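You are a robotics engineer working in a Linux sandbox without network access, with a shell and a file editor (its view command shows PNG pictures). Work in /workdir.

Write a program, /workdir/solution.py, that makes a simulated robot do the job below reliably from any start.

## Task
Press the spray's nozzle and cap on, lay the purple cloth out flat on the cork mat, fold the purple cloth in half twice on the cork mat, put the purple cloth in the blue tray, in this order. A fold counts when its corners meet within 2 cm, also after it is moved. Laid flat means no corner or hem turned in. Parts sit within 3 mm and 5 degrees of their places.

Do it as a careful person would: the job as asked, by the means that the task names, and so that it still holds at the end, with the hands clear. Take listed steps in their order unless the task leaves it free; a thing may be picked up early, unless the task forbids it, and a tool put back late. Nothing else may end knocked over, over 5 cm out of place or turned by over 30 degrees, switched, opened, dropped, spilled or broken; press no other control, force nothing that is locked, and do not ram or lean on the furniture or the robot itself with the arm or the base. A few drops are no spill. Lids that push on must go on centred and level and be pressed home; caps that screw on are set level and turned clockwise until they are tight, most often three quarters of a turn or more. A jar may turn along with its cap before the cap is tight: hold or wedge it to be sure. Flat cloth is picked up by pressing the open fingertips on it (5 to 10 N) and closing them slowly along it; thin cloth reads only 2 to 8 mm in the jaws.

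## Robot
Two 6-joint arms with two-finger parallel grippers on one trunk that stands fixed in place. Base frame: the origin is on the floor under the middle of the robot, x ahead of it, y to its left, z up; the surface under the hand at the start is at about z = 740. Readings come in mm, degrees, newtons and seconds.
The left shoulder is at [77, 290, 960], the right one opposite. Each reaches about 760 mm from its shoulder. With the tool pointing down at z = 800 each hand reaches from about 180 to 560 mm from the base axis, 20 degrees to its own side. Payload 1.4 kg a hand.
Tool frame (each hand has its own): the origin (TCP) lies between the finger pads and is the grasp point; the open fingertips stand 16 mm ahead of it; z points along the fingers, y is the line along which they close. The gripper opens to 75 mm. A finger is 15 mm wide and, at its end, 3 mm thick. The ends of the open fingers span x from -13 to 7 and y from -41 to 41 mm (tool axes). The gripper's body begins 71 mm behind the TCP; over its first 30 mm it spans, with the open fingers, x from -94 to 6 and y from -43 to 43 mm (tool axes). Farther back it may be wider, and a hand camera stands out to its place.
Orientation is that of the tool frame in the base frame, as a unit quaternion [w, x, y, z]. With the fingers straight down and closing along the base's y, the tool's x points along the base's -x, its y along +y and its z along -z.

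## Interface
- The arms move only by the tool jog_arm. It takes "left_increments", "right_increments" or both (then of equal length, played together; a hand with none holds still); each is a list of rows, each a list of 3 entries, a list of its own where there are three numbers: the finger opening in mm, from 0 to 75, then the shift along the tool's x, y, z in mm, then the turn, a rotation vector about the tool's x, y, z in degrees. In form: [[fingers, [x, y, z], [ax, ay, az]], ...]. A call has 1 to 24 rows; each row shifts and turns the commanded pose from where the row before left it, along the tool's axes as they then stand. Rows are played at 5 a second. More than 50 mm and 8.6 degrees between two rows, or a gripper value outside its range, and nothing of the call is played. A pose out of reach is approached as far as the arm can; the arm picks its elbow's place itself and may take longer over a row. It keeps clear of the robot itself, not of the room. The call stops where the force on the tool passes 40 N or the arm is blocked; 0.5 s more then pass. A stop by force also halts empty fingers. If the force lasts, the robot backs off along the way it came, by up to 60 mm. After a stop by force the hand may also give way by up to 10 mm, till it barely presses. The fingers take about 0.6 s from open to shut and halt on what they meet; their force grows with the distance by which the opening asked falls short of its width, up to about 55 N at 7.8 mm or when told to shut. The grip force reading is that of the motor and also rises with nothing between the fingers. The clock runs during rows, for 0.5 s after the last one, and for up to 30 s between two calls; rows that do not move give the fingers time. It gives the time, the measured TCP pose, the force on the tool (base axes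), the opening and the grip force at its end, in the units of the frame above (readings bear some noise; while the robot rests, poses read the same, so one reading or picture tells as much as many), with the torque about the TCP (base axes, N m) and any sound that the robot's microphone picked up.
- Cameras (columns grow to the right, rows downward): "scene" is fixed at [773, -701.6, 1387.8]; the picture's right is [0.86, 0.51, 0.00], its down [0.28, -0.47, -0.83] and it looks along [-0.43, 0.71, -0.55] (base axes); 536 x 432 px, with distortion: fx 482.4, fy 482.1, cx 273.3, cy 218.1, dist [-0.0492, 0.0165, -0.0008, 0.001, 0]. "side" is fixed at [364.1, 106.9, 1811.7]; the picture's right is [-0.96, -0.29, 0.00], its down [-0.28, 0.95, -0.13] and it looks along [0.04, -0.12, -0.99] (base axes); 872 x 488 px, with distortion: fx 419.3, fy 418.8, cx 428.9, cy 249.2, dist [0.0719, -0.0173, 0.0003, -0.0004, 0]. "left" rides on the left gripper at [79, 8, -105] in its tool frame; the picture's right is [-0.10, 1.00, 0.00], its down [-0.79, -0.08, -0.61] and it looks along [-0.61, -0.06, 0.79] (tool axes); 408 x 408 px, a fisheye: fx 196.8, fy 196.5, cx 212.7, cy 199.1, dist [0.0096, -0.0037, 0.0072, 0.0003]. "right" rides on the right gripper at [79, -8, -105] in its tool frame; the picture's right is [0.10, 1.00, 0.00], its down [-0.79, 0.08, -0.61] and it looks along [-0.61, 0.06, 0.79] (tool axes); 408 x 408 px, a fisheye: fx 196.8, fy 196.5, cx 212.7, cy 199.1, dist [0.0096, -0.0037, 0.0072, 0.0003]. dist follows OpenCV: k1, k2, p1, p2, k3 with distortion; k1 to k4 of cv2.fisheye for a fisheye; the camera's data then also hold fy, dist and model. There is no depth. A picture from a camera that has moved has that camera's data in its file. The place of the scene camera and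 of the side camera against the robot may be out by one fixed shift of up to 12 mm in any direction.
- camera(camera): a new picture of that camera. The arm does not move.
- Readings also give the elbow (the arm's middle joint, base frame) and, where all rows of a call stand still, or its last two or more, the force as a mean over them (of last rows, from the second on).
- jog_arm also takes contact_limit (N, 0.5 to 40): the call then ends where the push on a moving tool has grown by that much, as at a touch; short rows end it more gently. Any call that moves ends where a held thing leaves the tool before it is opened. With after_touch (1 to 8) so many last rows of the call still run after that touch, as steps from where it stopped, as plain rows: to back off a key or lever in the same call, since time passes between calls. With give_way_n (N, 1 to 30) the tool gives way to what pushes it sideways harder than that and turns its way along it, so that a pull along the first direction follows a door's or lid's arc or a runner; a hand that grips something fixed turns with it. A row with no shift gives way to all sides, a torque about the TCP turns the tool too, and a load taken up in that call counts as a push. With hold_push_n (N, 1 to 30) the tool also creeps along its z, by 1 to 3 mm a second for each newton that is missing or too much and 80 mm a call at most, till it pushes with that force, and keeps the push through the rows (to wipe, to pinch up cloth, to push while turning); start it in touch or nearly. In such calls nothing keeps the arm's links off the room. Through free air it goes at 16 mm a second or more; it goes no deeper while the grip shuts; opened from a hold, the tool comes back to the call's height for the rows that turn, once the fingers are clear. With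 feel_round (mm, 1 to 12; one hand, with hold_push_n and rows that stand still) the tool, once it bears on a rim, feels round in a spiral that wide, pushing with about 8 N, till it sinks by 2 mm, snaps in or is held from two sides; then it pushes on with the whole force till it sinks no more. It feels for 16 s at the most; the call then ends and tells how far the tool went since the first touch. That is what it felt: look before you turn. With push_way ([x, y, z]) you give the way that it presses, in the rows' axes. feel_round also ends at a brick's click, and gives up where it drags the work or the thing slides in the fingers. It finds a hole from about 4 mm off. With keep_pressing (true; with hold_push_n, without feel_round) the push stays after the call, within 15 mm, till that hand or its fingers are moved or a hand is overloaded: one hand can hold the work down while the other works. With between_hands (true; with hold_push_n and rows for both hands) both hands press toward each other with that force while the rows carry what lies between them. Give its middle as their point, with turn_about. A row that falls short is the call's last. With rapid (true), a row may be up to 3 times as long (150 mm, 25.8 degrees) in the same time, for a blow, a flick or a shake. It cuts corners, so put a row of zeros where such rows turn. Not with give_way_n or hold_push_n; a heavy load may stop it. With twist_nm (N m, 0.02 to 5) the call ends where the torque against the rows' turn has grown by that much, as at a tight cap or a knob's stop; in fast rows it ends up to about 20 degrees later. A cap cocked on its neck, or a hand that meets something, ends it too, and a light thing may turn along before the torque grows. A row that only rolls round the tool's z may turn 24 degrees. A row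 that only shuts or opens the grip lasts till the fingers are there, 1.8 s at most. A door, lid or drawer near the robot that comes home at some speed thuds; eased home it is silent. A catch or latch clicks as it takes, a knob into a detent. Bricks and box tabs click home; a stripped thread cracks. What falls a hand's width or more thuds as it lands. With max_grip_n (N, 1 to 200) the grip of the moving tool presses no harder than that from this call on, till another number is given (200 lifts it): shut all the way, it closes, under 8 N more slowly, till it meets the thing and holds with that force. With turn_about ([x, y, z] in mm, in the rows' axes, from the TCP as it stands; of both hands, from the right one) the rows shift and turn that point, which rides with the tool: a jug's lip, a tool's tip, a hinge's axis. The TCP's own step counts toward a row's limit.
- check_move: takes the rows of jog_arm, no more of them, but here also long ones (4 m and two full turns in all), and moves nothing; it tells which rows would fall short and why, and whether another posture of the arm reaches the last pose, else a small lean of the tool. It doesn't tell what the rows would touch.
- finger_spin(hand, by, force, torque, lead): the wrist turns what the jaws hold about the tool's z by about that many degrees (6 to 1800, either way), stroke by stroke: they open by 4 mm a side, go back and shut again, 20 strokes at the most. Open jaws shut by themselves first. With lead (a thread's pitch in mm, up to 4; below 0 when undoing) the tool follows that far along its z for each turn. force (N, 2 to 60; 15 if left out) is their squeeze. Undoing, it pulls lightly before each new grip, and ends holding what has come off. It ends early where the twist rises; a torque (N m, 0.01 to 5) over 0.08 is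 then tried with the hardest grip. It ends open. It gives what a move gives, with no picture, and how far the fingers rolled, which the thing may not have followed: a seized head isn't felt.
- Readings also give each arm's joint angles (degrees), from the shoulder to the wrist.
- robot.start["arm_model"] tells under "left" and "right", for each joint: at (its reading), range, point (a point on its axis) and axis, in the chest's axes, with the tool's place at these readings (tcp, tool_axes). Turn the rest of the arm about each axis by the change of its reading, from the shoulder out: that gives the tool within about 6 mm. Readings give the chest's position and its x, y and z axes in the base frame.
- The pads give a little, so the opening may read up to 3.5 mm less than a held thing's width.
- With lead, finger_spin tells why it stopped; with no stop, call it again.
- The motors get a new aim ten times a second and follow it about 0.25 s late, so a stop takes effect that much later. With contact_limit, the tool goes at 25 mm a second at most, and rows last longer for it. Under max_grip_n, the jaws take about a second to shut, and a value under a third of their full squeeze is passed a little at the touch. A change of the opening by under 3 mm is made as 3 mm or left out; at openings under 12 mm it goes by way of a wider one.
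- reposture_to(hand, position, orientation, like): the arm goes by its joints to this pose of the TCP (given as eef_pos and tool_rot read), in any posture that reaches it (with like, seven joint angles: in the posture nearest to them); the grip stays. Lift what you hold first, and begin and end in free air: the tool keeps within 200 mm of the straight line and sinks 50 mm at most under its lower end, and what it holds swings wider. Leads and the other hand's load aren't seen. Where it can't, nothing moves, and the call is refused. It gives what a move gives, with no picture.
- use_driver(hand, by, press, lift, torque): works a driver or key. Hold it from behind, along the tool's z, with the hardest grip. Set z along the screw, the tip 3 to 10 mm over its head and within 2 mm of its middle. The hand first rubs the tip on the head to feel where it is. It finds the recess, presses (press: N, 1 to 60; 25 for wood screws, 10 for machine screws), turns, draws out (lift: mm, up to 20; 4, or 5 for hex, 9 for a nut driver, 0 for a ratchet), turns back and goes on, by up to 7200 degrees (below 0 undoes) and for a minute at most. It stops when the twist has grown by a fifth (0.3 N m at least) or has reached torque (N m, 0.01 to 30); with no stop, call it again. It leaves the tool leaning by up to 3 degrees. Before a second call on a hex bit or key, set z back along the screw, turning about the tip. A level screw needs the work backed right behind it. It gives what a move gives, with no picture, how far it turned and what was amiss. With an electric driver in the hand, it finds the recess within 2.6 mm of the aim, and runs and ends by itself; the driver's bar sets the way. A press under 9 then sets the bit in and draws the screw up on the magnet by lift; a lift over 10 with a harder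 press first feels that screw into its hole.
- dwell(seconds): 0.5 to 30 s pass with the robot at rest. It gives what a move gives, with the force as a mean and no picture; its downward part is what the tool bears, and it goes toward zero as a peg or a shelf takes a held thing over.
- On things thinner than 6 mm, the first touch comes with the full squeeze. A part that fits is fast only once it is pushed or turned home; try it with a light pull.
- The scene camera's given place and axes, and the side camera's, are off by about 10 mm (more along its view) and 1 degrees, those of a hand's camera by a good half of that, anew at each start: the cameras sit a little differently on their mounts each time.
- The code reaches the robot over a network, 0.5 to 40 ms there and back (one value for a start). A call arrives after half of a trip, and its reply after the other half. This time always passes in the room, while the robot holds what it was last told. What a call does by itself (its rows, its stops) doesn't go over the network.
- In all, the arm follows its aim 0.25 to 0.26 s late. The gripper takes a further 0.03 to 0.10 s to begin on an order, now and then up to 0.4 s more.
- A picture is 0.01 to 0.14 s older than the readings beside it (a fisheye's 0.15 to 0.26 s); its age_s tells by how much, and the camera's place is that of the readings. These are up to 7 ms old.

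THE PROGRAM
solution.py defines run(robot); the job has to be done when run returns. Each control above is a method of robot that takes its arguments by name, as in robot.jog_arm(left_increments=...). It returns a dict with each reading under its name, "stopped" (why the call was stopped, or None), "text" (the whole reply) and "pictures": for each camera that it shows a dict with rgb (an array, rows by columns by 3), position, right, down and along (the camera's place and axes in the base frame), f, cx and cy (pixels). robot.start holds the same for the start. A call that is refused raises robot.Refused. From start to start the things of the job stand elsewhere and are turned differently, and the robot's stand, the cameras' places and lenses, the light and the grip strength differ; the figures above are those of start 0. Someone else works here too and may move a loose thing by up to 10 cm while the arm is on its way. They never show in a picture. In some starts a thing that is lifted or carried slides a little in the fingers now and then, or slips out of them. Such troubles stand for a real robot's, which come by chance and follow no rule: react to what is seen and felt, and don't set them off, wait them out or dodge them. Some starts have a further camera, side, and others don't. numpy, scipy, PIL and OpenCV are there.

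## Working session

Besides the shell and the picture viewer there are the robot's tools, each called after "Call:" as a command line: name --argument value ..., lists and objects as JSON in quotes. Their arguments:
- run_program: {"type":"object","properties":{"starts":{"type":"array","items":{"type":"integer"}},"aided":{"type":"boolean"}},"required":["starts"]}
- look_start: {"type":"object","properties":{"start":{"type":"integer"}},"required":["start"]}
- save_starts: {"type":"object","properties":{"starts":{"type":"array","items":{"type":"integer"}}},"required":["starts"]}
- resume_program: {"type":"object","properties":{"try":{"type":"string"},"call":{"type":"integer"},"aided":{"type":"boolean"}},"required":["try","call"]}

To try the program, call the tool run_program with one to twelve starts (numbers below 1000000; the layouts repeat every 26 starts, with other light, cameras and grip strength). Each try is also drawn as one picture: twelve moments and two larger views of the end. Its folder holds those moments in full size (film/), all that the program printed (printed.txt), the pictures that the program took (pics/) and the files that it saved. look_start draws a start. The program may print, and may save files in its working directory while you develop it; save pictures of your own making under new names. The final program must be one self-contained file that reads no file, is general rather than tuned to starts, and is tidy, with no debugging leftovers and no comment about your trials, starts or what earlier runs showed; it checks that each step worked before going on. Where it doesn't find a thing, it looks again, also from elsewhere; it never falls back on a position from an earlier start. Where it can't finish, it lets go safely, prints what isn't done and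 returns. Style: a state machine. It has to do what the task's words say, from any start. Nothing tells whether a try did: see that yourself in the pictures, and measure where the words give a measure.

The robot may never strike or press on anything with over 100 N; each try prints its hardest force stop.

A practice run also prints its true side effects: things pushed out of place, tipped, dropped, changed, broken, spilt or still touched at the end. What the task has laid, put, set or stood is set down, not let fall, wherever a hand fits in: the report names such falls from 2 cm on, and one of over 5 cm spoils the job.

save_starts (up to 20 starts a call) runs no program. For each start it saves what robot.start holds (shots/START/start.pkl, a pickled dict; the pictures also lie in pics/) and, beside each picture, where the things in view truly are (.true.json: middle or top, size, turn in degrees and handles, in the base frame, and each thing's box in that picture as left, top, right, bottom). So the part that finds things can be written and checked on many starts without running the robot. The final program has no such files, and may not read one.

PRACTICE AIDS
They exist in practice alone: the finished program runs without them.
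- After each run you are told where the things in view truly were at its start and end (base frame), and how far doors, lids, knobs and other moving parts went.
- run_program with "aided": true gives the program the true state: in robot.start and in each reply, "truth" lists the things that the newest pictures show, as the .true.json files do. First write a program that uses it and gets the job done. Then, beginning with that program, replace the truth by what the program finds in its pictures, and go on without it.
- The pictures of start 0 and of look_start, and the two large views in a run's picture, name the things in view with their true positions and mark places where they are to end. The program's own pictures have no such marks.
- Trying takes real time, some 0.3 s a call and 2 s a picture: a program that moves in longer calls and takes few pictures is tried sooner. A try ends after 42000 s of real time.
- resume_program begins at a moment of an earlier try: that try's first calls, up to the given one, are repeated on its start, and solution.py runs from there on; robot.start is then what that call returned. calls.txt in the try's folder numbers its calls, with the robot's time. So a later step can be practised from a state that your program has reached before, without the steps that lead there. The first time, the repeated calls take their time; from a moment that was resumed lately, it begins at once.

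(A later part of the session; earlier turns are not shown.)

View /workdir/view/a.png

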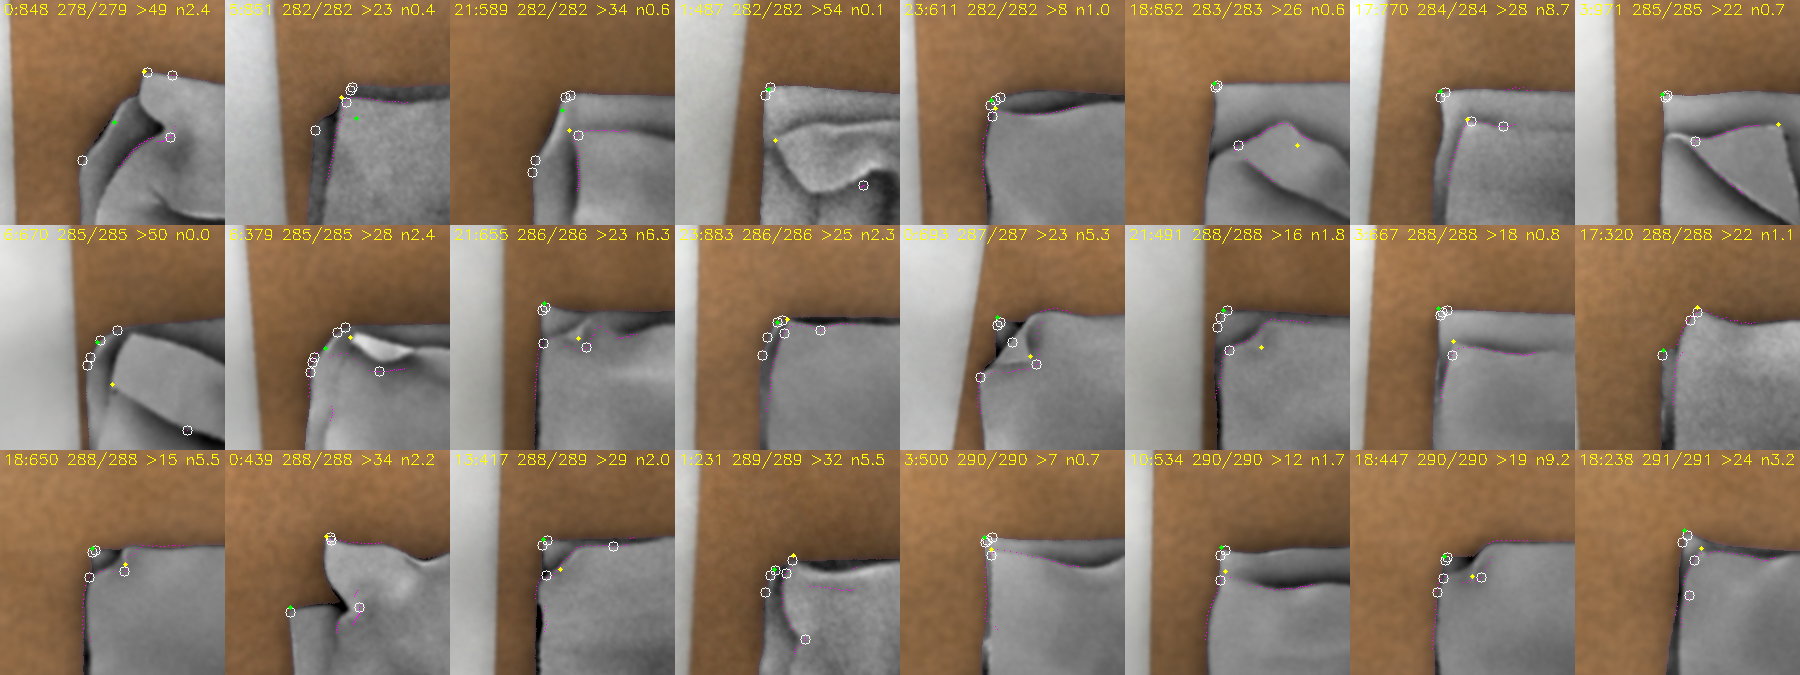

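```bash
cd /workdir && cat src/main.py && cat src/job.py
```

```text
    def stand_down(self, reason):
        """Let go of everything safely and tell what is left undone."""
        try:
            if self.right.held is not None:
                put_aside(self.right)
            self.recover()
        except (Failed, self.rig.robot.Refused) as trouble:
            print(f"The hands could not be got clear: {trouble}")
        undone = [f"the {kind.name} is not on" for kind in self.loose] + ["the cloth does not lie folded twice in the tray"]
        print(f"Not done: {', '.join(undone)} ({reason}).")


def run(robot):
    job = Job(robot)
    state = job.calibrate
    try:
        while state is not None:
            try:
                state = state()
            except (Failed, robot.Refused) as trouble:
                print(f"{state.__name__}: {trouble}")
                job.count("recovering", 60)
                state = job.recover
    except GiveUp as reason:
        job.stand_down(reason)


# ---------------------------------------------------------------- the job

class Job:
    """The state machine. Each state does one step, checks it and returns the next state."""

    # Places over the mat's middle (x, y outward, z) and postures (yaw, tilt, lean) from which a hand sees the mat.
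    SIGHTS = [(-80, 250, 250, -20, 0, 0), (-20, 150, 200, -60, 15, 0), (40, 130, 185, 20, 25, 10), (-60, 110, 130, -90, -15, 10),
              (-60, 120, 230, 40, -10, -15), (60, 200, 220, -30, 35, 0), (-110, 170, 185, -30, 10, -20)]
    # Places (x, y from the mat's middle) and postures (yaw, tilt) from which the right hand sees the spray's parts.
    LOOKOUTS = [(-150, -230, -15, 0), (-40, -330, 35, 20), (0, -150, -45, 20), (60, -200, -10, 35), (-100, -100, 0, 10),
                (-100, -380, 60, -5), (-140, -140, -70, -15)]

    def __init__(self, robot):
        self.rig = Rig(robot)
        self.left, self.right = self.rig.arms
        self.loose = [Nozzle, Cap]
        self.bottle = self.part = self.seen = self.hold = self.goal = self.pile = self.bearing = None
        self.apart, self.pressed = np.inf, False
        self.held_last, self.areas = [], []
        self.visits, self.recheck = {}, self.locate_tray

    def count(self, name, most):
        """Count one more go at something, and give up if there have been too many."""
        self.visits[name] = self.visits.get(name, 0) + 1
        if self.visits[name] > most:
            raise GiveUp(f"{name} did not work in {most} goes")
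        return self.visits[name]

    def calibrate(self):
        """Find the mat, and fit both arms' models and the fixed cameras to it."""
        rig = self.rig
        self.count("finding the mat", 3)
        rig.mat = Mat.find([View(rig.picture(name)) for name in rig.fixed])
        if rig.mat is None:
            raise Failed("the mat is not to be seen")
        middle = vec(np.clip(rig.mat.centre[0], 420.0, 470.0), *rig.mat.centre[1:])
        glide(rig, {arm: home(arm) for arm in rig.arms}, {arm: [OPEN] for arm in rig.arms})
        for arm in rig.arms:
            side = arm.kin.sign
            for x, y, z, yaw, tilt, lean in self.SIGHTS:
                pose = middle + vec(x, side * y, z), tool_axes(side * yaw, tilt, side * lean)
                if arm.margin(*pose) > 2.0:
                    glide(rig, {arm: pose})
                    arm.look()
            glide(rig, {arm: home(arm)})
            if len(arm.model.poses) < 4:
                raise Failed(f"the {arm.side} hand's camera does not show the mat")
        return self.find_parts

    def find_parts(self):
        """Look over the bench for the bottle and the loose parts."""
        rig, arm, kind = self.rig, self.right, self.loose[0]
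        go = self.count(f"putting the {kind.name} on", 9)
        views = [rig.look("scene")]
        views = views if rig.fixed["scene"] is not None else []
        wanted = [each for each in (Cap, Bottle, Nozzle) if each in self.loose + [Bottle] and not isinstance(arm.held, each)]
        rig.posts = {}
        for x, y, yaw, tilt in self.LOOKOUTS:
            pose = vec(max(min(rig.mat.centre[0], 500.0) + x, 290.0), rig.mat.centre[1] + y, 985.0), tool_axes(yaw, tilt)
            if strain(arm, *pose) < 1000.0:
                glide(rig, {arm: pose}, None if arm.held else {arm: [OPEN]})
                views.append(arm.look())
            if len(views) > 3:
                found = {}
                for each in wanted:
                    found[each] = each.find(views, rig.mat, [part for part in found.values() if part])
                if all(found.values()):
                    break
        st('found', 'bottle', 'nozzle', 'cap')
        rig.posts = {part.name: part.post for part in found.values() if part}
        if found[Bottle] is None:
            raise Failed("the bottle is not to be seen standing on the bench")
        self.bottle, self.part = found[Bottle], found.get(kind)
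        self.bottle.orient(views)
        return self.push_part if arm.held else self.inspect_part if self.part else self.check_part

    def inspect_part(self):
        """See from close by how the part rests."""
        arm, part, views = self.right, self.part, []
        out = outward(arm, part.centre)
        for turn in (-35.0, 35.0, None, 90.0, -90.0):
            turn = wrap(2.0 * (heading(self.part.axis) - out)) / 2.0 if turn is None else turn
            views.append(peek(arm, part.centre, out + turn))
            if len(views) > 1:
                self.part = type(part).rested(views, self.rig.mat, part.centre, (3.5, 1.5, 0.5, 0.2))
                log('   inspect', self.part.centre, self.part.axis, [round(self.part.agreement(view), 2) for view in views])
                st('seen', part.name)
                if max(self.part.agreement(view) for view in views[-2:]) < 0.6:
                    raise Failed(f"the {part.name} is not where it was seen")
                if self.part.orient(views):
                    self.rig.posts[part.name] = self.part.post
                    return self.take_part if self.part.axis[2] < -0.7 else self.turn_part
        raise Failed(f"the {part.name}'s open end is not to be seen")

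    def turn_part(self):
        self.count(f"standing the {self.part.name} up", 8)
        self.part = turn_over(self.right, self.part)
        return self.inspect_part

    def take_part(self):
        """Pick the standing part up with a tilt of the hand that also suits the push."""
        arm, part = self.right, self.part
        picks = grasp_poses(arm, part, FINE)[1] + 0.1 * np.abs(wrap(FINE_YAWS - outward(arm, part.centre)))
        puts = pressing_costs(arm, self.bottle, part.seat + part.hold, FINE)
        costs = picks + puts.reshape(-1, 72).min(1).repeat(72) + np.abs(FINE_TILTS - 10.0)
        log('   take', yt(FINE[costs.argmin()]), costs.min(), picks[costs.argmin()])
        awkward = costs.min() > puts.min() + 100.0 or FINE_TILTS[costs.argmin()] > max(FINE_TILTS[puts.argmin()], 10.0) + 6.0
        if awkward and norm(part.centre - free_spot(self.rig, part)) > 80.0:
            self.count(f"fetching the {part.name}", 4)
            grasp(arm, part, FINE[(picks + np.abs(FINE_TILTS - 10.0)).argmin()])
            self.part = type(part)(put_aside(arm) + UP * part.height)
            return self.inspect_part
        grasp(arm, part, FINE[costs.argmin()])
        return self.push_part

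    def push_part(self):
        if not push_on(self.right, self.bottle):
            put_aside(self.right)
            raise Failed("the part did not go on the bottle")
        let_go(self.right)
        return self.check_part

    def check_part(self):
        """Measure how high the part sits on the bottle."""
        arm, bottle, kind = self.right, self.bottle, self.loose[0]
        views = [peek(arm, bottle.foot + UP * 80.0, outward(arm, bottle.centre) + turn) for turn in (55.0, -55.0)]
        bottle.fit(views, (3.0, 1.0, 0.3, 0.1))
        self.rig.posts["bottle"] = bottle.post
        seat = bottle.foot + UP * (kind.seat + kind.length / 2)
        part = kind(seat + UP * 8.0, -UP).fit(views, (3.5, 1.0, 0.3, 0.1), [UP])
        proud = part.centre[2] - seat[2]
        log('RESULT', kind.name, part.centre - seat, [round(each.agreement(view), 2) for view in views for each in (part, bottle)])
        st('end', kind.name, 'bottle')
        if max(part.agreement(view) for view in views) < 0.45:
            raise Failed(f"the {kind.name} is not on the bottle")
        if proud > 1.8 and self.count(f"pressing the {kind.name} home", 99) <= 3:
            press_home(arm, bottle, kind)
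            return self.check_part
        if proud > 3.0:
            raise GiveUp(f"the {kind.name} sits {proud:.0f} mm too high")
        self.loose.pop(0)
        return self.find_parts if self.loose else self.locate_tray

    def locate_tray(self):
        self.count("finding the tray", 4)
        self.rig.tray = find_tray(self.rig)
        return self.look_at_cloth

    def shun_bottle(self, margin):
        place, radius, top = self.bottle.post
        self.rig.posts = {"bottle": (place, radius + margin, top + margin / 2.0 - Cap.length),
                          "cap": (place, Cap.radius + margin, top + margin / 2.0)}

    def on_mat(self, points, margin=18.0):
        return (np.abs(self.rig.mat.local(points)) < MAT_HALF + margin).all()

    def near_holds(self, quad):
        return {arm: Hold.on(quad, along(0.0), along(-90.0 * arm.kin.sign), PAR['depth1']) for arm in self.rig.arms}

    def look_at_cloth(self):
        """Tell from the cloth's outline whether it lies flat on the mat, or else how to open it further."""
        if self.rig.reply["t"] > PAR['patience'] + 700.0:
            raise GiveUp("the time is used up")
        self.recheck = self.look_at_cloth
        self.shun_bottle(22.0)
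        seen = self.seen = survey(self.rig)
        quad = Quad(seen)
        show(seen, quad, 'look')
        leeway = min(sum(area > 0.9 for area in self.areas), 4)
        straight = quad.sides.min() > SIDE - 20.0 - leeway and max(quad.gaps.max(), quad.wobble) < 15.5 + 1.5 * leeway
        if straight and seen.area > 0.928 - 0.002 * leeway and self.on_mat(quad.corners, 6.0) and rake_postures(self.near_holds(quad))[2] < 1000.0:
            self.held_last, self.areas = [], []
            return self.fold_first
        self.areas.append(seen.area)
        stuck = len(self.areas) > 10 or len(self.areas) > 4 and max(self.areas[-4:]) < min(max(self.areas[:-4]) + 0.03, 0.88)
        away = np.abs(self.rig.mat.local(seen.centre)).max() > 170.0
        return self.fetch_cloth if stuck or away else self.spread_cloth

    def fetch_cloth(self):
        """Bring the cloth to the mat with one hand, which also shakes its folds out."""
        self.held_last, self.areas = [], []
        fetch(self.rig, self.seen, sorted(self.seen.corners, key=lambda corner: norm(corner.point - self.rig.mat.centre) + corner.angle))
        return self.look_at_cloth

    def spread_cloth(self):
        """Spread the cloth from two corners. While it stays doubled, pinch farther in, which takes the upper layer alone."""
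        doubled = len(self.areas) > 1 and self.areas[-1] < min(self.areas[-2] + 0.05, 0.72)
        draw('spread')
        if doubled:
            return self.spread_from(self.seen.corners, 46.0, 44.0)
        return self.spread_from(self.seen.corners, *((20.0, 36.0) if self.seen.area > 0.66 else (26.0, 44.0)), self.seen.area > PAR['rakefrom'])

    def spread_from(self, corners, depth, opening, by_edges=False):
        rig = self.rig
        across = sum(area > 0.8 for area in self.areas) in (3, 6)
        grips = choose_grips(rig, self.seen, corners, self.held_last, depth, by_edges, across)
        if grips is None:
            return self.fetch_cloth
        unlike, tips, postures, holds = grips
        mark(tips, unlike, holds)
        self.held_last = list(tips.values())
        if holds:
            self.held_last = spread_by_edges(rig, self.seen, holds)
        else:
            self.held_last = spread_by_pinches(rig, self.seen, tips, postures, opening)
        return self.look_at_cloth

    def fold_first(self):
        """Fold the near edge onto the far one, and leave the strip at the near side of the mat."""
        rig, quad = self.rig, Quad(self.seen)
        before(); draw('fold1')
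        self.shun_bottle(8.0)
        holds = self.near_holds(quad)
        take(rig, self.seen, holds)
        goals = {arm: Hold.on(quad, along(180.0), hold.side, hold.depth) for arm, hold in holds.items()}
        fold_away(rig, holds, goals, max(quad.corners[:, 0].max() - strip_edge(rig), 0.0))
        log('   GOALS', [np.r_[g.corner[:2], g.way[:2], g.side[:2]].round(2).tolist() for g in goals.values()])
        return self.check_first

    def check_first(self):
        """Where one half juts out beyond the other, the outline is wider or longer than half the cloth."""
        self.recheck = self.check_first
        self.seen = survey(self.rig)
        quad = Quad(self.seen)
        show(self.seen, quad, 'fold1')
        short, long = np.sort(quad.sides).reshape(2, 2)
        if not (self.on_mat(quad.corners) and 141.0 < short[0] and short[1] < PAR["short"] and SIDE - 17.0 < long[0] and long[1] < SIDE + PAR['long']):
            return self.start_over("the first fold's corners do not meet", self.open_strip)
        log('   APART1', ints([pile_at(self.rig, quad, bearing).spread for bearing in (45.0, -45.0)]) if PAR['close1'] else '')
        return self.take_end

    def open_strip(self):
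        """Spread the once folded cloth from the corners of its upper half."""
        return self.spread_from([corner for corner in self.seen.corners if corner.point[0] > self.seen.centre[0]], 36.0, 44.0)

    def open_square(self):
        """Shake the twice folded cloth out from the loose corner of its top layer."""
        loose = along(-45.0 if self.on_mat(self.seen.centre) else -110.0)
        fetch(self.rig, self.seen, sorted(self.seen.corners, key=lambda corner: -corner.point @ loose), 42.0)
        return self.look_at_cloth

    def take_end(self):
        """Take the strip's left end by its loose corners."""
        self.count("taking the folded cloth's end", 60)
        draw('fold2')
        self.hold, self.goal = (Hold.on(Quad(self.seen), along(way), along(180.0), depth, PAR['inset2']) for way, depth in ((-90.0, PAR['depth2']), (90.0, 22.0)))
        self.goal.sight(self.seen.views)
        take_pair(self.rig, self.seen, self.hold)
        return self.fold_second

    def fold_second(self):
        """Fold the strip's left end onto its right one."""
        fold_across(self.rig, self.hold, self.goal)
        self.pressed = False
        log('   GOAL2', [np.r_[g.corner[:2], g.way[:2], g.side[:2]].round(2).tolist() for g in (self.hold, self.goal)])
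        return self.check_second

    def measure(self, bearing):
        """Measure how far apart the four corners lie, which point to a bearing."""
        quad = Quad(self.seen)
        self.pile, self.apart = None, np.inf
        if 125.0 < quad.sides.min() and quad.sides.max() < PAR['quarter']:
            self.pile = pile_at(self.rig, quad, bearing)
            self.apart = self.pile.apart
        log('   APART', ints([self.pile.spread, self.apart]) if self.pile else None); pile('measured')

    def good_enough(self):
        """Whether to go on with a fold: if its corners meet, or if there is no time left to do it again."""
        return self.apart < PAR['meet'] or self.rig.reply["t"] > PAR['patience']

    def check_second(self):
        self.recheck = self.check_second
        self.seen = survey(self.rig)
        show(self.seen, Quad(self.seen), 'fold2')
        self.measure(-45.0)
        if self.pile and self.pile.spread < PAR['nearly'] and not self.pressed:
            return self.press_corners
        if self.pile and self.on_mat(self.seen.points) and self.good_enough():
            return self.stow_cloth
        return self.start_over("the second fold's corners do not meet", self.open_square)

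    def press_corners(self):
        self.pressed = True
        draw('press')
        press_down(self.rig, self.pile)
        return self.check_second

    def stow_cloth(self):
        rig = self.rig
        self.count("putting the cloth in the tray", 20)
        rig.tray = find_tray(rig)
        draw('stow')
        way = take_apex(rig, self.seen, self.left)
        self.recheck = self.look_at_cloth
        self.bearing = tow(rig, self.left, way)
        return self.check_tray

    def check_tray(self):
        """See that the cloth lies inside the tray and is still folded."""
        rig = self.rig
        self.recheck = self.check_tray
        views = list(over_tray(rig, [(30.0, 230.0, 25.0), (20.0, 370.0, -10.0)]))
        seen = outline_in(views, self.seen.plan, Tray.FLOOR + 3.0)
        if seen is None:
            return self.start_over("the cloth is not in the tray", self.look_at_cloth)
        self.seen = seen
        show(seen, Quad(seen), 'tray'); log('   inside', np.abs(rig.tray.local(seen.points)).max(0), ints(rig.tray.local(Quad(seen).corners)), round(self.bearing))
        self.measure(self.bearing)
        if np.abs(rig.tray.local(seen.points)).max() < Tray.HALF + 4.0 and self.good_enough():
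            return self.finish
        return self.start_over("the cloth does not lie folded in the tray", self.open_square)

    def start_over(self, reason, state):
        print(f"{reason}: laying it out again")
        self.held_last, self.areas, self.recheck = [], [], self.look_at_cloth
        return state

    def finish(self):
        glide(self.rig, {arm: home(arm) for arm in self.rig.arms})
        if self.apart < PAR['meet']:
            print("The nozzle and the cap are on, and the cloth lies in the tray, folded twice.")
        else:
            print("Not done: the cloth lies folded in the tray, but its corners were not seen to meet within 2 cm.")

    def recover(self):
        """Get the hands clear after a step that did not work, and start again from what is to be seen."""
        rig = self.rig
        if rig.mat is None:
            return self.calibrate
        if not self.loose:
            self.put_cloth_down()
        for arm in rig.arms:
            if arm.held is None and arm.width < 30.0:
                arm.fingers(arm.width + 20.0, 3)
            if arm.point[2] < 940.0:
                arm.move(at_height(arm.point, min(arm.point[2] + 100.0, 950.0)), arm.axes, step=15.0)
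        return self.find_parts if self.loose else self.recheck

    def put_cloth_down(self):
        """Lay down a cloth that is still held."""
        arms = holding(self.rig)
        if len(arms) == 2:
            self.rig.play({arm: path(arm.aimed, tip_pose(at_height(tip_of(arm.aimed), MAT_Z + 25.0), arm.aimed[1]), 20.0) for arm in arms})
            release(self.rig, arms)
        elif arms:
            other = self.left if arms[0] is self.right else self.right
            glide(self.rig, {other: home(other)}, {other: [OPEN]})
            drape(self.rig, arms[0])
```

```bash
cd /workdir && cat src/pile.py && cat src/exp_fold5.py && cat tools/dev.sh && wc -l src/*.py
```

```text
# ---------------------------------------------------------------- judging a fold

def line_filters(across=1.2, length=4.0):
    """Filters that answer to thin dark lines of every direction."""
    x, y = np.mgrid[-10:11, -10:11]
    filters = []
    for cos, sin, _ in along(np.arange(0.0, 180.0, 15.0)):
        a, b = (x * cos + y * sin) / across, (y * cos - x * sin) / length
        bell = np.exp(-(a ** 2 + b ** 2) / 2.0)
        kernel = (a ** 2 - np.average(a ** 2, weights=bell)) * bell
        filters.append(kernel / kernel[kernel > 0.0].sum())
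    return filters


def layer_edges(view, grid):
    """On a grid of 1 mm: where a view shows cloth, and how plainly it shows the dark line that the edge of a layer makes."""
    cloth = ndimage.binary_opening(view.sample(purple(view.image), grid) > 0.5)
    hidden = ndimage.binary_opening(~cloth & (view.sample(bare(view.image), grid) < 0.5), iterations=2)
    inner = ndimage.binary_erosion(cloth, iterations=2, border_value=1) & ~ndimage.binary_dilation(hidden, iterations=7)
    shade = np.log(view.sample(view.image.sum(-1), grid) + 0.05)
    shade = shade[tuple(ndimage.distance_transform_edt(~inner, return_distances=False, return_indices=True))]
    answers = np.array([cv2.filter2D(shade, -1, kernel) for kernel in line_filters()])
    grain = 1.48 * np.median(np.abs(answers[:, inner])) if inner.any() else 0.0
    return cloth, inner * answers.max(0) / np.hypot(PAR['k'] * grain, PAR['floor'])


class Pile:
    """Corners that lie on each other, as a close view shows them: the outline's outermost points and the top layer's corner.

    The top layer's rim is where rays from within it first meet an edge. Where its corner stands up, the rim is blunt or notched."""

    def __init__(self, view, hold, z):
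        self.hold, steps = hold, np.arange(-35.0, 110.0)
        grid = hold.grid(steps, steps, z)
        cloth, edges = layer_edges(view, grid)
        patches = blobs(cloth, 3000)
        if not patches:
            raise Failed("the cloth's corners are not to be seen")
        cells = np.argwhere(patches[0])
        cells = cells[norm(cells - cells[cells.sum(1).argmin()]) < PAR['near']]
        points = [cells[(cells @ way[:2]).argmin()] for way in along(np.array(PAR['fan']))]
        seed, ways = np.min(points, axis=0) + PAR['seed'], -along(np.arange(5.0, 86.0, 2.0))[:, :2]
        rays = np.moveaxis(seed + ways[:, None] * np.arange(0.0, 80.0, 0.5)[:, None], -1, 0)
        inside = ndimage.map_coordinates(patches[0].astype(float), rays, order=1) > 0.5
        stops = (ndimage.map_coordinates(edges, rays, order=1) > 1.0) | (inside[:, ::-1].cumsum(1)[:, ::-1] == 0)
        rim = self.rim = seed + ways * 0.5 * ndimage.median_filter(stops.argmax(1), 5, mode="nearest")[:, None]
        points.append(rim[rim.sum(1) < rim.sum(1).min() + 2.0].mean(0))
        self.top = grid[0, 0] + points[-1] @ [hold.way, hold.side]
        before, middle, after = (np.pad(rim, [(0, 0), (0, 1)])[k:len(rim) - 12 + k] for k in (0, 6, 12))
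        notch = np.cross(unit(after - before), middle - before)[:, 2]
        self.notch = notch.max()
        self.blunt = (points[-1].sum() - rim[norm(rim - points[-1]) < 22.0].min(0).sum()) / 1.414
        if notch.max() > PAR['notch']:
            points.append(middle[notch.argmax(), :2])
        self.points = np.array(points)
        self.spread = norm(self.points[:, None] - self.points).max()
        self.apart = np.hypot(self.spread, np.interp(self.blunt, (5.0, 10.0), (7.0, 18.0)))


def eye_on(rig, point, bearing):
    """A close view from above of a corner that points to a bearing, by that hand whose camera gets there best."""
    wish, options = unit(UP + 0.09 * along(bearing)), []
    for arm in rig.arms:
        mount, back = arm.model.camera_mount()[0], -along(outward(arm, point))
        for nearer, aside, distance in itertools.product((0.0, 0.15, 0.3, 0.5, 0.8), (0.0, -0.2, 0.2), (160.0, 210.0)):
            way = unit(wish + nearer * back + aside * np.cross(UP, back))
            sights = -unit(way * distance + along(bearing) * vec(-15.0, 60.0)[:, None]) @ POSTURES
            good = ((np.abs(sights[..., 0] + 0.15) < 0.32) & (sights[..., 2] > 0.75)).all(1)
            points, axes = point + way * distance - POSTURES[good] @ mount, POSTURES[good]
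            costs = strain(arm, points, axes, (0.0, -30.0)) + 30.0 * norm(sights[good, :, :2].mean(1) + [0.25, 0.0])
            options.append((costs.min() + 90.0 * norm(way - wish) + 0.3 * distance, arm, points[costs.argmin()], axes[costs.argmin()]))
    cost, arm, *pose = min(options, key=lambda option: option[0])
    if cost > 1000.0:
        raise Failed("no camera gets near the cloth's corners")
    glide(rig, {each: pose if each is arm else home(each) for each in rig.arms}, {arm: [OPEN]})
    return arm.look()


def pile_at(rig, quad, bearing):
    """The corners that point to a bearing from the middle of a folded cloth."""
    hold = Hold.on(quad, along(bearing + 135.0), along(bearing - 135.0), 10.0, 10.0)
    view = eye_on(rig, hold.pin, heading(-hold.way - hold.side))
    note(view, hold, bearing, 85)
    return Pile(view, hold, MAT_Z + 7.0)


def press_down(rig, found):
    """Stroke a corner that stands up outward with the right hand's fingertips, and hold it down for a while."""
    arm, inward = rig.right, unit(found.hold.way + found.hold.side)
    spot = at_height(found.top, MAT_Z)
    _, postures, cost = rake_postures({arm: Hold(spot, inward, inward, 0.0, 0.0)})
    if cost > 1000.0:
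        raise Failed("the cloth's corners are out of reach")
    glide(rig, {arm: tip_pose(spot + inward * 30.0 + UP * 70.0, postures[arm]), rig.left: home(rig.left)}, {arm: [10.0]})
    lower(rig, {arm: spot + inward * 30.0}, postures, 10.0, PAR['h7'] + 6.0, 2)
    rig.play({arm: path(arm.aimed, (arm.aimed[0] - inward * (30.0 - PAR['in7']) - UP * 6.0, arm.aimed[1]), 5.0)})
    pile('stroked')
    for _ in range(PAR['n7']):
        stroke(rig, {arm: np.zeros(3)}, (10.0, 10.0), PAR['push7'])
    pile('pressed'); held('press', {arm: Hold(spot, inward, np.cross(UP, inward), 0.)})
    rise(rig, [arm])
    pile('left')

PAR.update(k=4.,floor=.015,near=45.,fan=(20.,45.,70.,79.),seed=40.,notch=2.,leads=((2.,0.),(3.,4.)),h7=14.,in7=3.,n7=4,push7=5.,nearly=32.,meet=20.,pressfrom=18.,patience=7000.,close1=False,
  out1=(-6.,1.),out2=2.,back2=3.5,depth2=20.,quarter=195.,short=175.,long=35.)
def closeups(q,tag): LAST['what']=tag
def note(v,hold,bearing,e):
    v.tag='close_'+LAST.get('what',''); v.mount=(hold.corner,hold.way,hold.side,e); w=v.origin-hold.corner
    log('   closeup',LAST.get('what'),int(heading(w)),int(np.degrees(np.arcsin(unit(w)[2]))),int(norm(w)))
def swing(a,b,c): return [(20,65,a,-5,5,-5),(45,90,a,-20,10,-10),(70,75,b,-35,15,-15),(90,58,b,-45,20,-15),(110,50,c,-45,25,-15),(130,46,c,-35,30,-15),(150,42,.98,-22,35,-15),(168,32,.99,-8,40,-15),(180,15,1.,0,40,-15)]
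def draw(what,*a):
    _draw(what)
    if 'sw' in PAR: PAR['arc2']=swing(*dict(n=(.9,.92,.95),w=(.97,.98,.98))[PAR['sw']])
PAR.update(bend=.5,faint=.5,long1=130,run=.55)
PAR.update(arm=12.)
PAR.update(out1=(-2.,3.),back1=-2.,back2=-2.,depth2=21.,inset2=16.,arc2=swing(.97,.98,.98),nearly=22.,meet=19.3,n7=2,short=162.,long=14.)
#!/bin/bash
# usage: dev.sh "python settings"   (dev build of the state machine)
cd /workdir; (cat src/kin.py src/view.py src/calib.py src/arm.py src/plan.py src/parts.py src/spray.py src/clothsee.py src/cloth.py src/fold.py src/pile.py src/job.py src/main.py src/dev.py src/exp_base.py src/exp_job.py src/exp_fold3.py src/exp_fold4.py src/exp_fold5.py $EXTRA; echo "STOP=();CHECK=()"; echo "$1") > solution.py; python3 -m py_compile solution.py
   191 src/arm.py
    42 src/arm0.py
   188 src/arm_ctx20.py
   223 src/calib.py
   330 src/cloth.py
   289 src/cloth_ctx15.py
   325 src/cloth_ctx20.py
   130 src/clothsee.py
   100 src/dev.py
    14 src/dev0.py
    87 src/exp_base.py
   136 src/exp_classic.py
    66 src/exp_corner.py
    27 src/exp_damage.py
    43 src/exp_diag.py
    31 src/exp_diag2.py
    87 src/exp_diag3.py
    11 src/exp_edge.py
    42 src/exp_fold.py
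   104 src/exp_fold2.py
   138 src/exp_fold3.py
    31 src/exp_fold4.py
    14 src/exp_fold5.py
    42 src/exp_job.py
    57 src/exp_lift2.py
     7 src/exp_low.py
    25 src/exp_mirror.py
    47 src/exp_mount.py
   124 src/exp_old2.py
    27 src/exp_prim.py
    43 src/exp_rake.py
    26 src/exp_rel.py
    38 src/exp_scoop.py
     7 src/exp_spray.py
    35 src/exp_sq.py
    65 src/exp_tow.py
    16 src/exp_two.py
    21 src/exp_watch.py
   283 src/fold.py
   176 src/fold_crease.py
   228 src/fold_ctx10.py
   305 src/fold_ctx15.py
   301 src/fold_ctx16.py
   286 src/fold_ctx18.py
   297 src/fold_ctx19.py
   281 src/fold_ctx20.py
   309 src/fold_ctx21.py
   294 src/fold_ctx22.py
   282 src/fold_ctx25.py
   176 src/fold_old.py
   208 src/fold_slay.py
   242 src/fold_twohand.py
   350 src/job.py
   301 src/job_crease.py
   302 src/job_ctx10.py
   320 src/job_ctx15.py
   327 src/job_ctx16.py
   324 src/job_ctx18.py
   326 src/job_ctx19.py
   327 src/job_ctx20.py
   328 src/job_ctx21.py
   327 src/job_ctx22.py
   326 src/job_ctx25.py
   302 src/job_old.py
   302 src/job_slay.py
   139 src/kin.py
    26 src/main.py
   183 src/parts.py
   104 src/pile.py
   184 src/plan.py
   162 src/plan_ctx20.py
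   142 src/slay.py
   262 src/spray.py
   262 src/spray_ctx20.py
    70 src/view.py
 12593 total
```

```bash
cd /workdir && cat src/exp_job.py && cat src/exp_fold4.py && grep -n "M1\|M2\|LOOP" src/exp_base.py src/exp_fold3.py src/dev.py | cut -c1-220; for d in runs/139_*; do grep -c "^[a-z_]*: " $d/printed.txt; done | tr '\n' ' '; cat runs/139_*/printed.txt | grep "^[a-z_]*: " | sort | uniq -c | sort -rn | head -20
```

```text
def tw(n): return world(T(n)['centre'])
def st(tag,*names):
    if MATTRUE[0] is None: return
    log('   ',tag,[(n,tw(n).round(1).tolist(),T(n).get('yaw'),T(n).get('tilt')) for n in names if any(n in k for k in W[0].truth)])
def misalign(arm,held,bottle):
    if MATTRUE[0] is None: return
    believed=arm.point+arm.axes@held.centre-bottle.centre; true=tw(held.name)-tw('bottle')+UP*13.5
    e=true-believed; a=unit(np.cross(arm.axes[:,1],UP))
    log('   MISALIGN ahead',round(e@a,1),'side',round(e@arm.axes[:,1],1),'z',round(e[2],1),yt(arm.axes))
def print(*a): log('PRINT',*a)
def experiment(w,rig,extra):
    G=globals()
    if rig is None: job=Job(w); w.rig=job.rig; name='calibrate'
    else: job,name=extra
    name=(rig and G.get('FORCE')) or name
    state=getattr(job,name); next_variant()
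    if rig is not None and getattr(job,'bottle',None) is None and not job.loose: job.bottle=Bottle(tw('bottle')-UP*13.5)
    if not hasattr(job.rig,'tray'): job.rig.tray=None
    if rig is not None: job.recheck=job.look_at_cloth if job.rig.tray else job.locate_tray
    for a in job.rig.arms: a.__dict__.setdefault('empty',SHUT)
    if G.get('SHUTS') and rig is None:
        for i in range(99):
            try: os.mkdir(f'/tmp/var_{TAG}_s{i}'); G['SHUT']=SHUTS[i%len(SHUTS)]; log('SHUT',SHUT); break
            except FileExistsError: pass
    if not hasattr(job,'seen'):
        job.seen=survey(job.rig) if not job.loose and name not in('look_at_cloth','fold_second') else None
    now=lambda: getattr(job.rig,'reply',{'t':0})['t']
    try:
        while state and state.__name__ not in STOP and now()<G.get('TMAX',400):
            log('STATE',state.__name__,now())
            try: state=state()
            except (Failed,w.Refused) as e:
                log('FAILED',e); state=None if G.get('NOREC') else job.recover
            if state and state.__name__=='find_parts' and G.get('NOSPRAY'):
                job.loose=[]; job.bottle=Bottle(tw('bottle')-UP*13.5); state=job.locate_tray
            if state and state.__name__=='finish' and G.get('LOOP'): log('DONE',now()); job.visits={}; state=job.start_over('again',job.open_square)
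            if state and G.get('LOOP') and MATTRUE[0] is not None:
                if state.__name__=='take_end' and LAST.get('m1',0)>G.get('M1',24): state=job.start_over('miss1',job.open_strip)
                if state.__name__=='stow_cloth' and LAST.get('m2',0)>G.get('M2',36): state=job.start_over('miss2',job.open_square)
            if state and state.__name__ in CHECK: checkpoint(state.__name__,(job,state.__name__))
    except GiveUp as e: job.stand_down(e)
    log('END',now(),job.visits)
PAR.update(out1=(1.,1.),arc1=ARC1['high'],fall0=(22.,(9.,5.),20.),two=1.95,push6=5.)
SWING=[(20,65,.9,-5,5,-5),(45,90,.9,-20,10,-10),(70,75,.92,-35,15,-15),(90,58,.92,-45,20,-15),(110,50,.95,-45,25,-15),(130,46,.95,-35,30,-15),(150,42,.98,-22,35,-15)]
REL1=dict(low=dict(back1=1.,down1=[(.76,68.,0.),(.9,34.,15.),(1.,11.,15.)],fall1=(22.,(9.,5.),24.)),
          high=dict(back1=8.,down1=[(.78,68.,10.),(.9,46.,25.),(1.,28.,25.)],fall1=(22.,(9.,5.),0.)))
REL2=dict(low=dict(back2=6.,arc2=SWING+[(168,32,.99,-8,40,-15),(180,15,1.,0,40,-15)],fall2=(18.,(12.,8.),26.)),
          high=dict(back2=8.,arc2=SWING+[(168,38,.99,-8,40,-15),(180,32,1.,0,40,-15)],fall2=(18.,(12.,8.),0.)))
PAR.update(REL1['low']); PAR.update(REL2['low'])
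def draw(what,*a):
    _draw(what)
    if 'r1' in PAR: PAR.update(REL1[PAR['r1']])
    if 'r2' in PAR: PAR.update(REL2[PAR['r2']])
def peer_at(q,tag,ds,sights=((0.,55.),)):
    rig=W[0].rig
    for d in ds:
        p=q.corners[(q.corners@d).argmax()]
        for turn,e in sights:
            try: v=eye_on(rig,p-10*d,heading(d)+turn,e,160.)
            except Failed as x: v=None
            if v is None: log('   no closeup',e); continue
            v.tag='close_'+tag; v.mount=(q.corners,p); w=v.origin-p; log('   closeup',tag,int(heading(w)),int(np.degrees(np.arcsin(unit(w)[2]))),int(norm(w)))
def closeups(q,tag):
    if not globals().get('CLOSE') or tag=='look': return
    rig=W[0].rig
    if tag=='fold1' and q.sides.min()<175: peer_at(q,tag,[vec(1,1,0),vec(1,-1,0)])
    if tag=='fold2' and q.sides.max()<200: peer_at(q,tag,[vec(1,-1,0)],((0.,55.),(0.,85.),(180.,55.)))
PAR.update(wipe=(10.,72.),push6=8.,lead6=-1.,pin1=(7.,24.),pin2=(9.,24.),out2=3.,depth2=20.,short=190,quarter=220,long=60)
def pile(tag):
    if MATTRUE[0] is None: return
    W[0].rig.look('scene').tag=tag; C=tc(); (a,b),(c,d)=LAST['prs']; C=C[[a,b,d,c]]; two=norm(C[0]-C[3])<150
    log('    PILE',tag,'top',int(T('cloth')['top_z']-743),*(['DAB-C',*[ints(p-C[3]) for p in C[:3]],'C',ints(C[3]),'max',int(norm(C[:,None]-C).max())] if two else ['A-D',ints(C[1]-C[0]),'B-C',ints(C[2]-C[3]),'DC',ints(C[0]),ints(C[3])]))
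PAR.update(dip6=-4.,wipe=(16.,72.),lead6=0.,push6=6.)
0 0 0 0 0 0 0 0 0 0 0 0 
```

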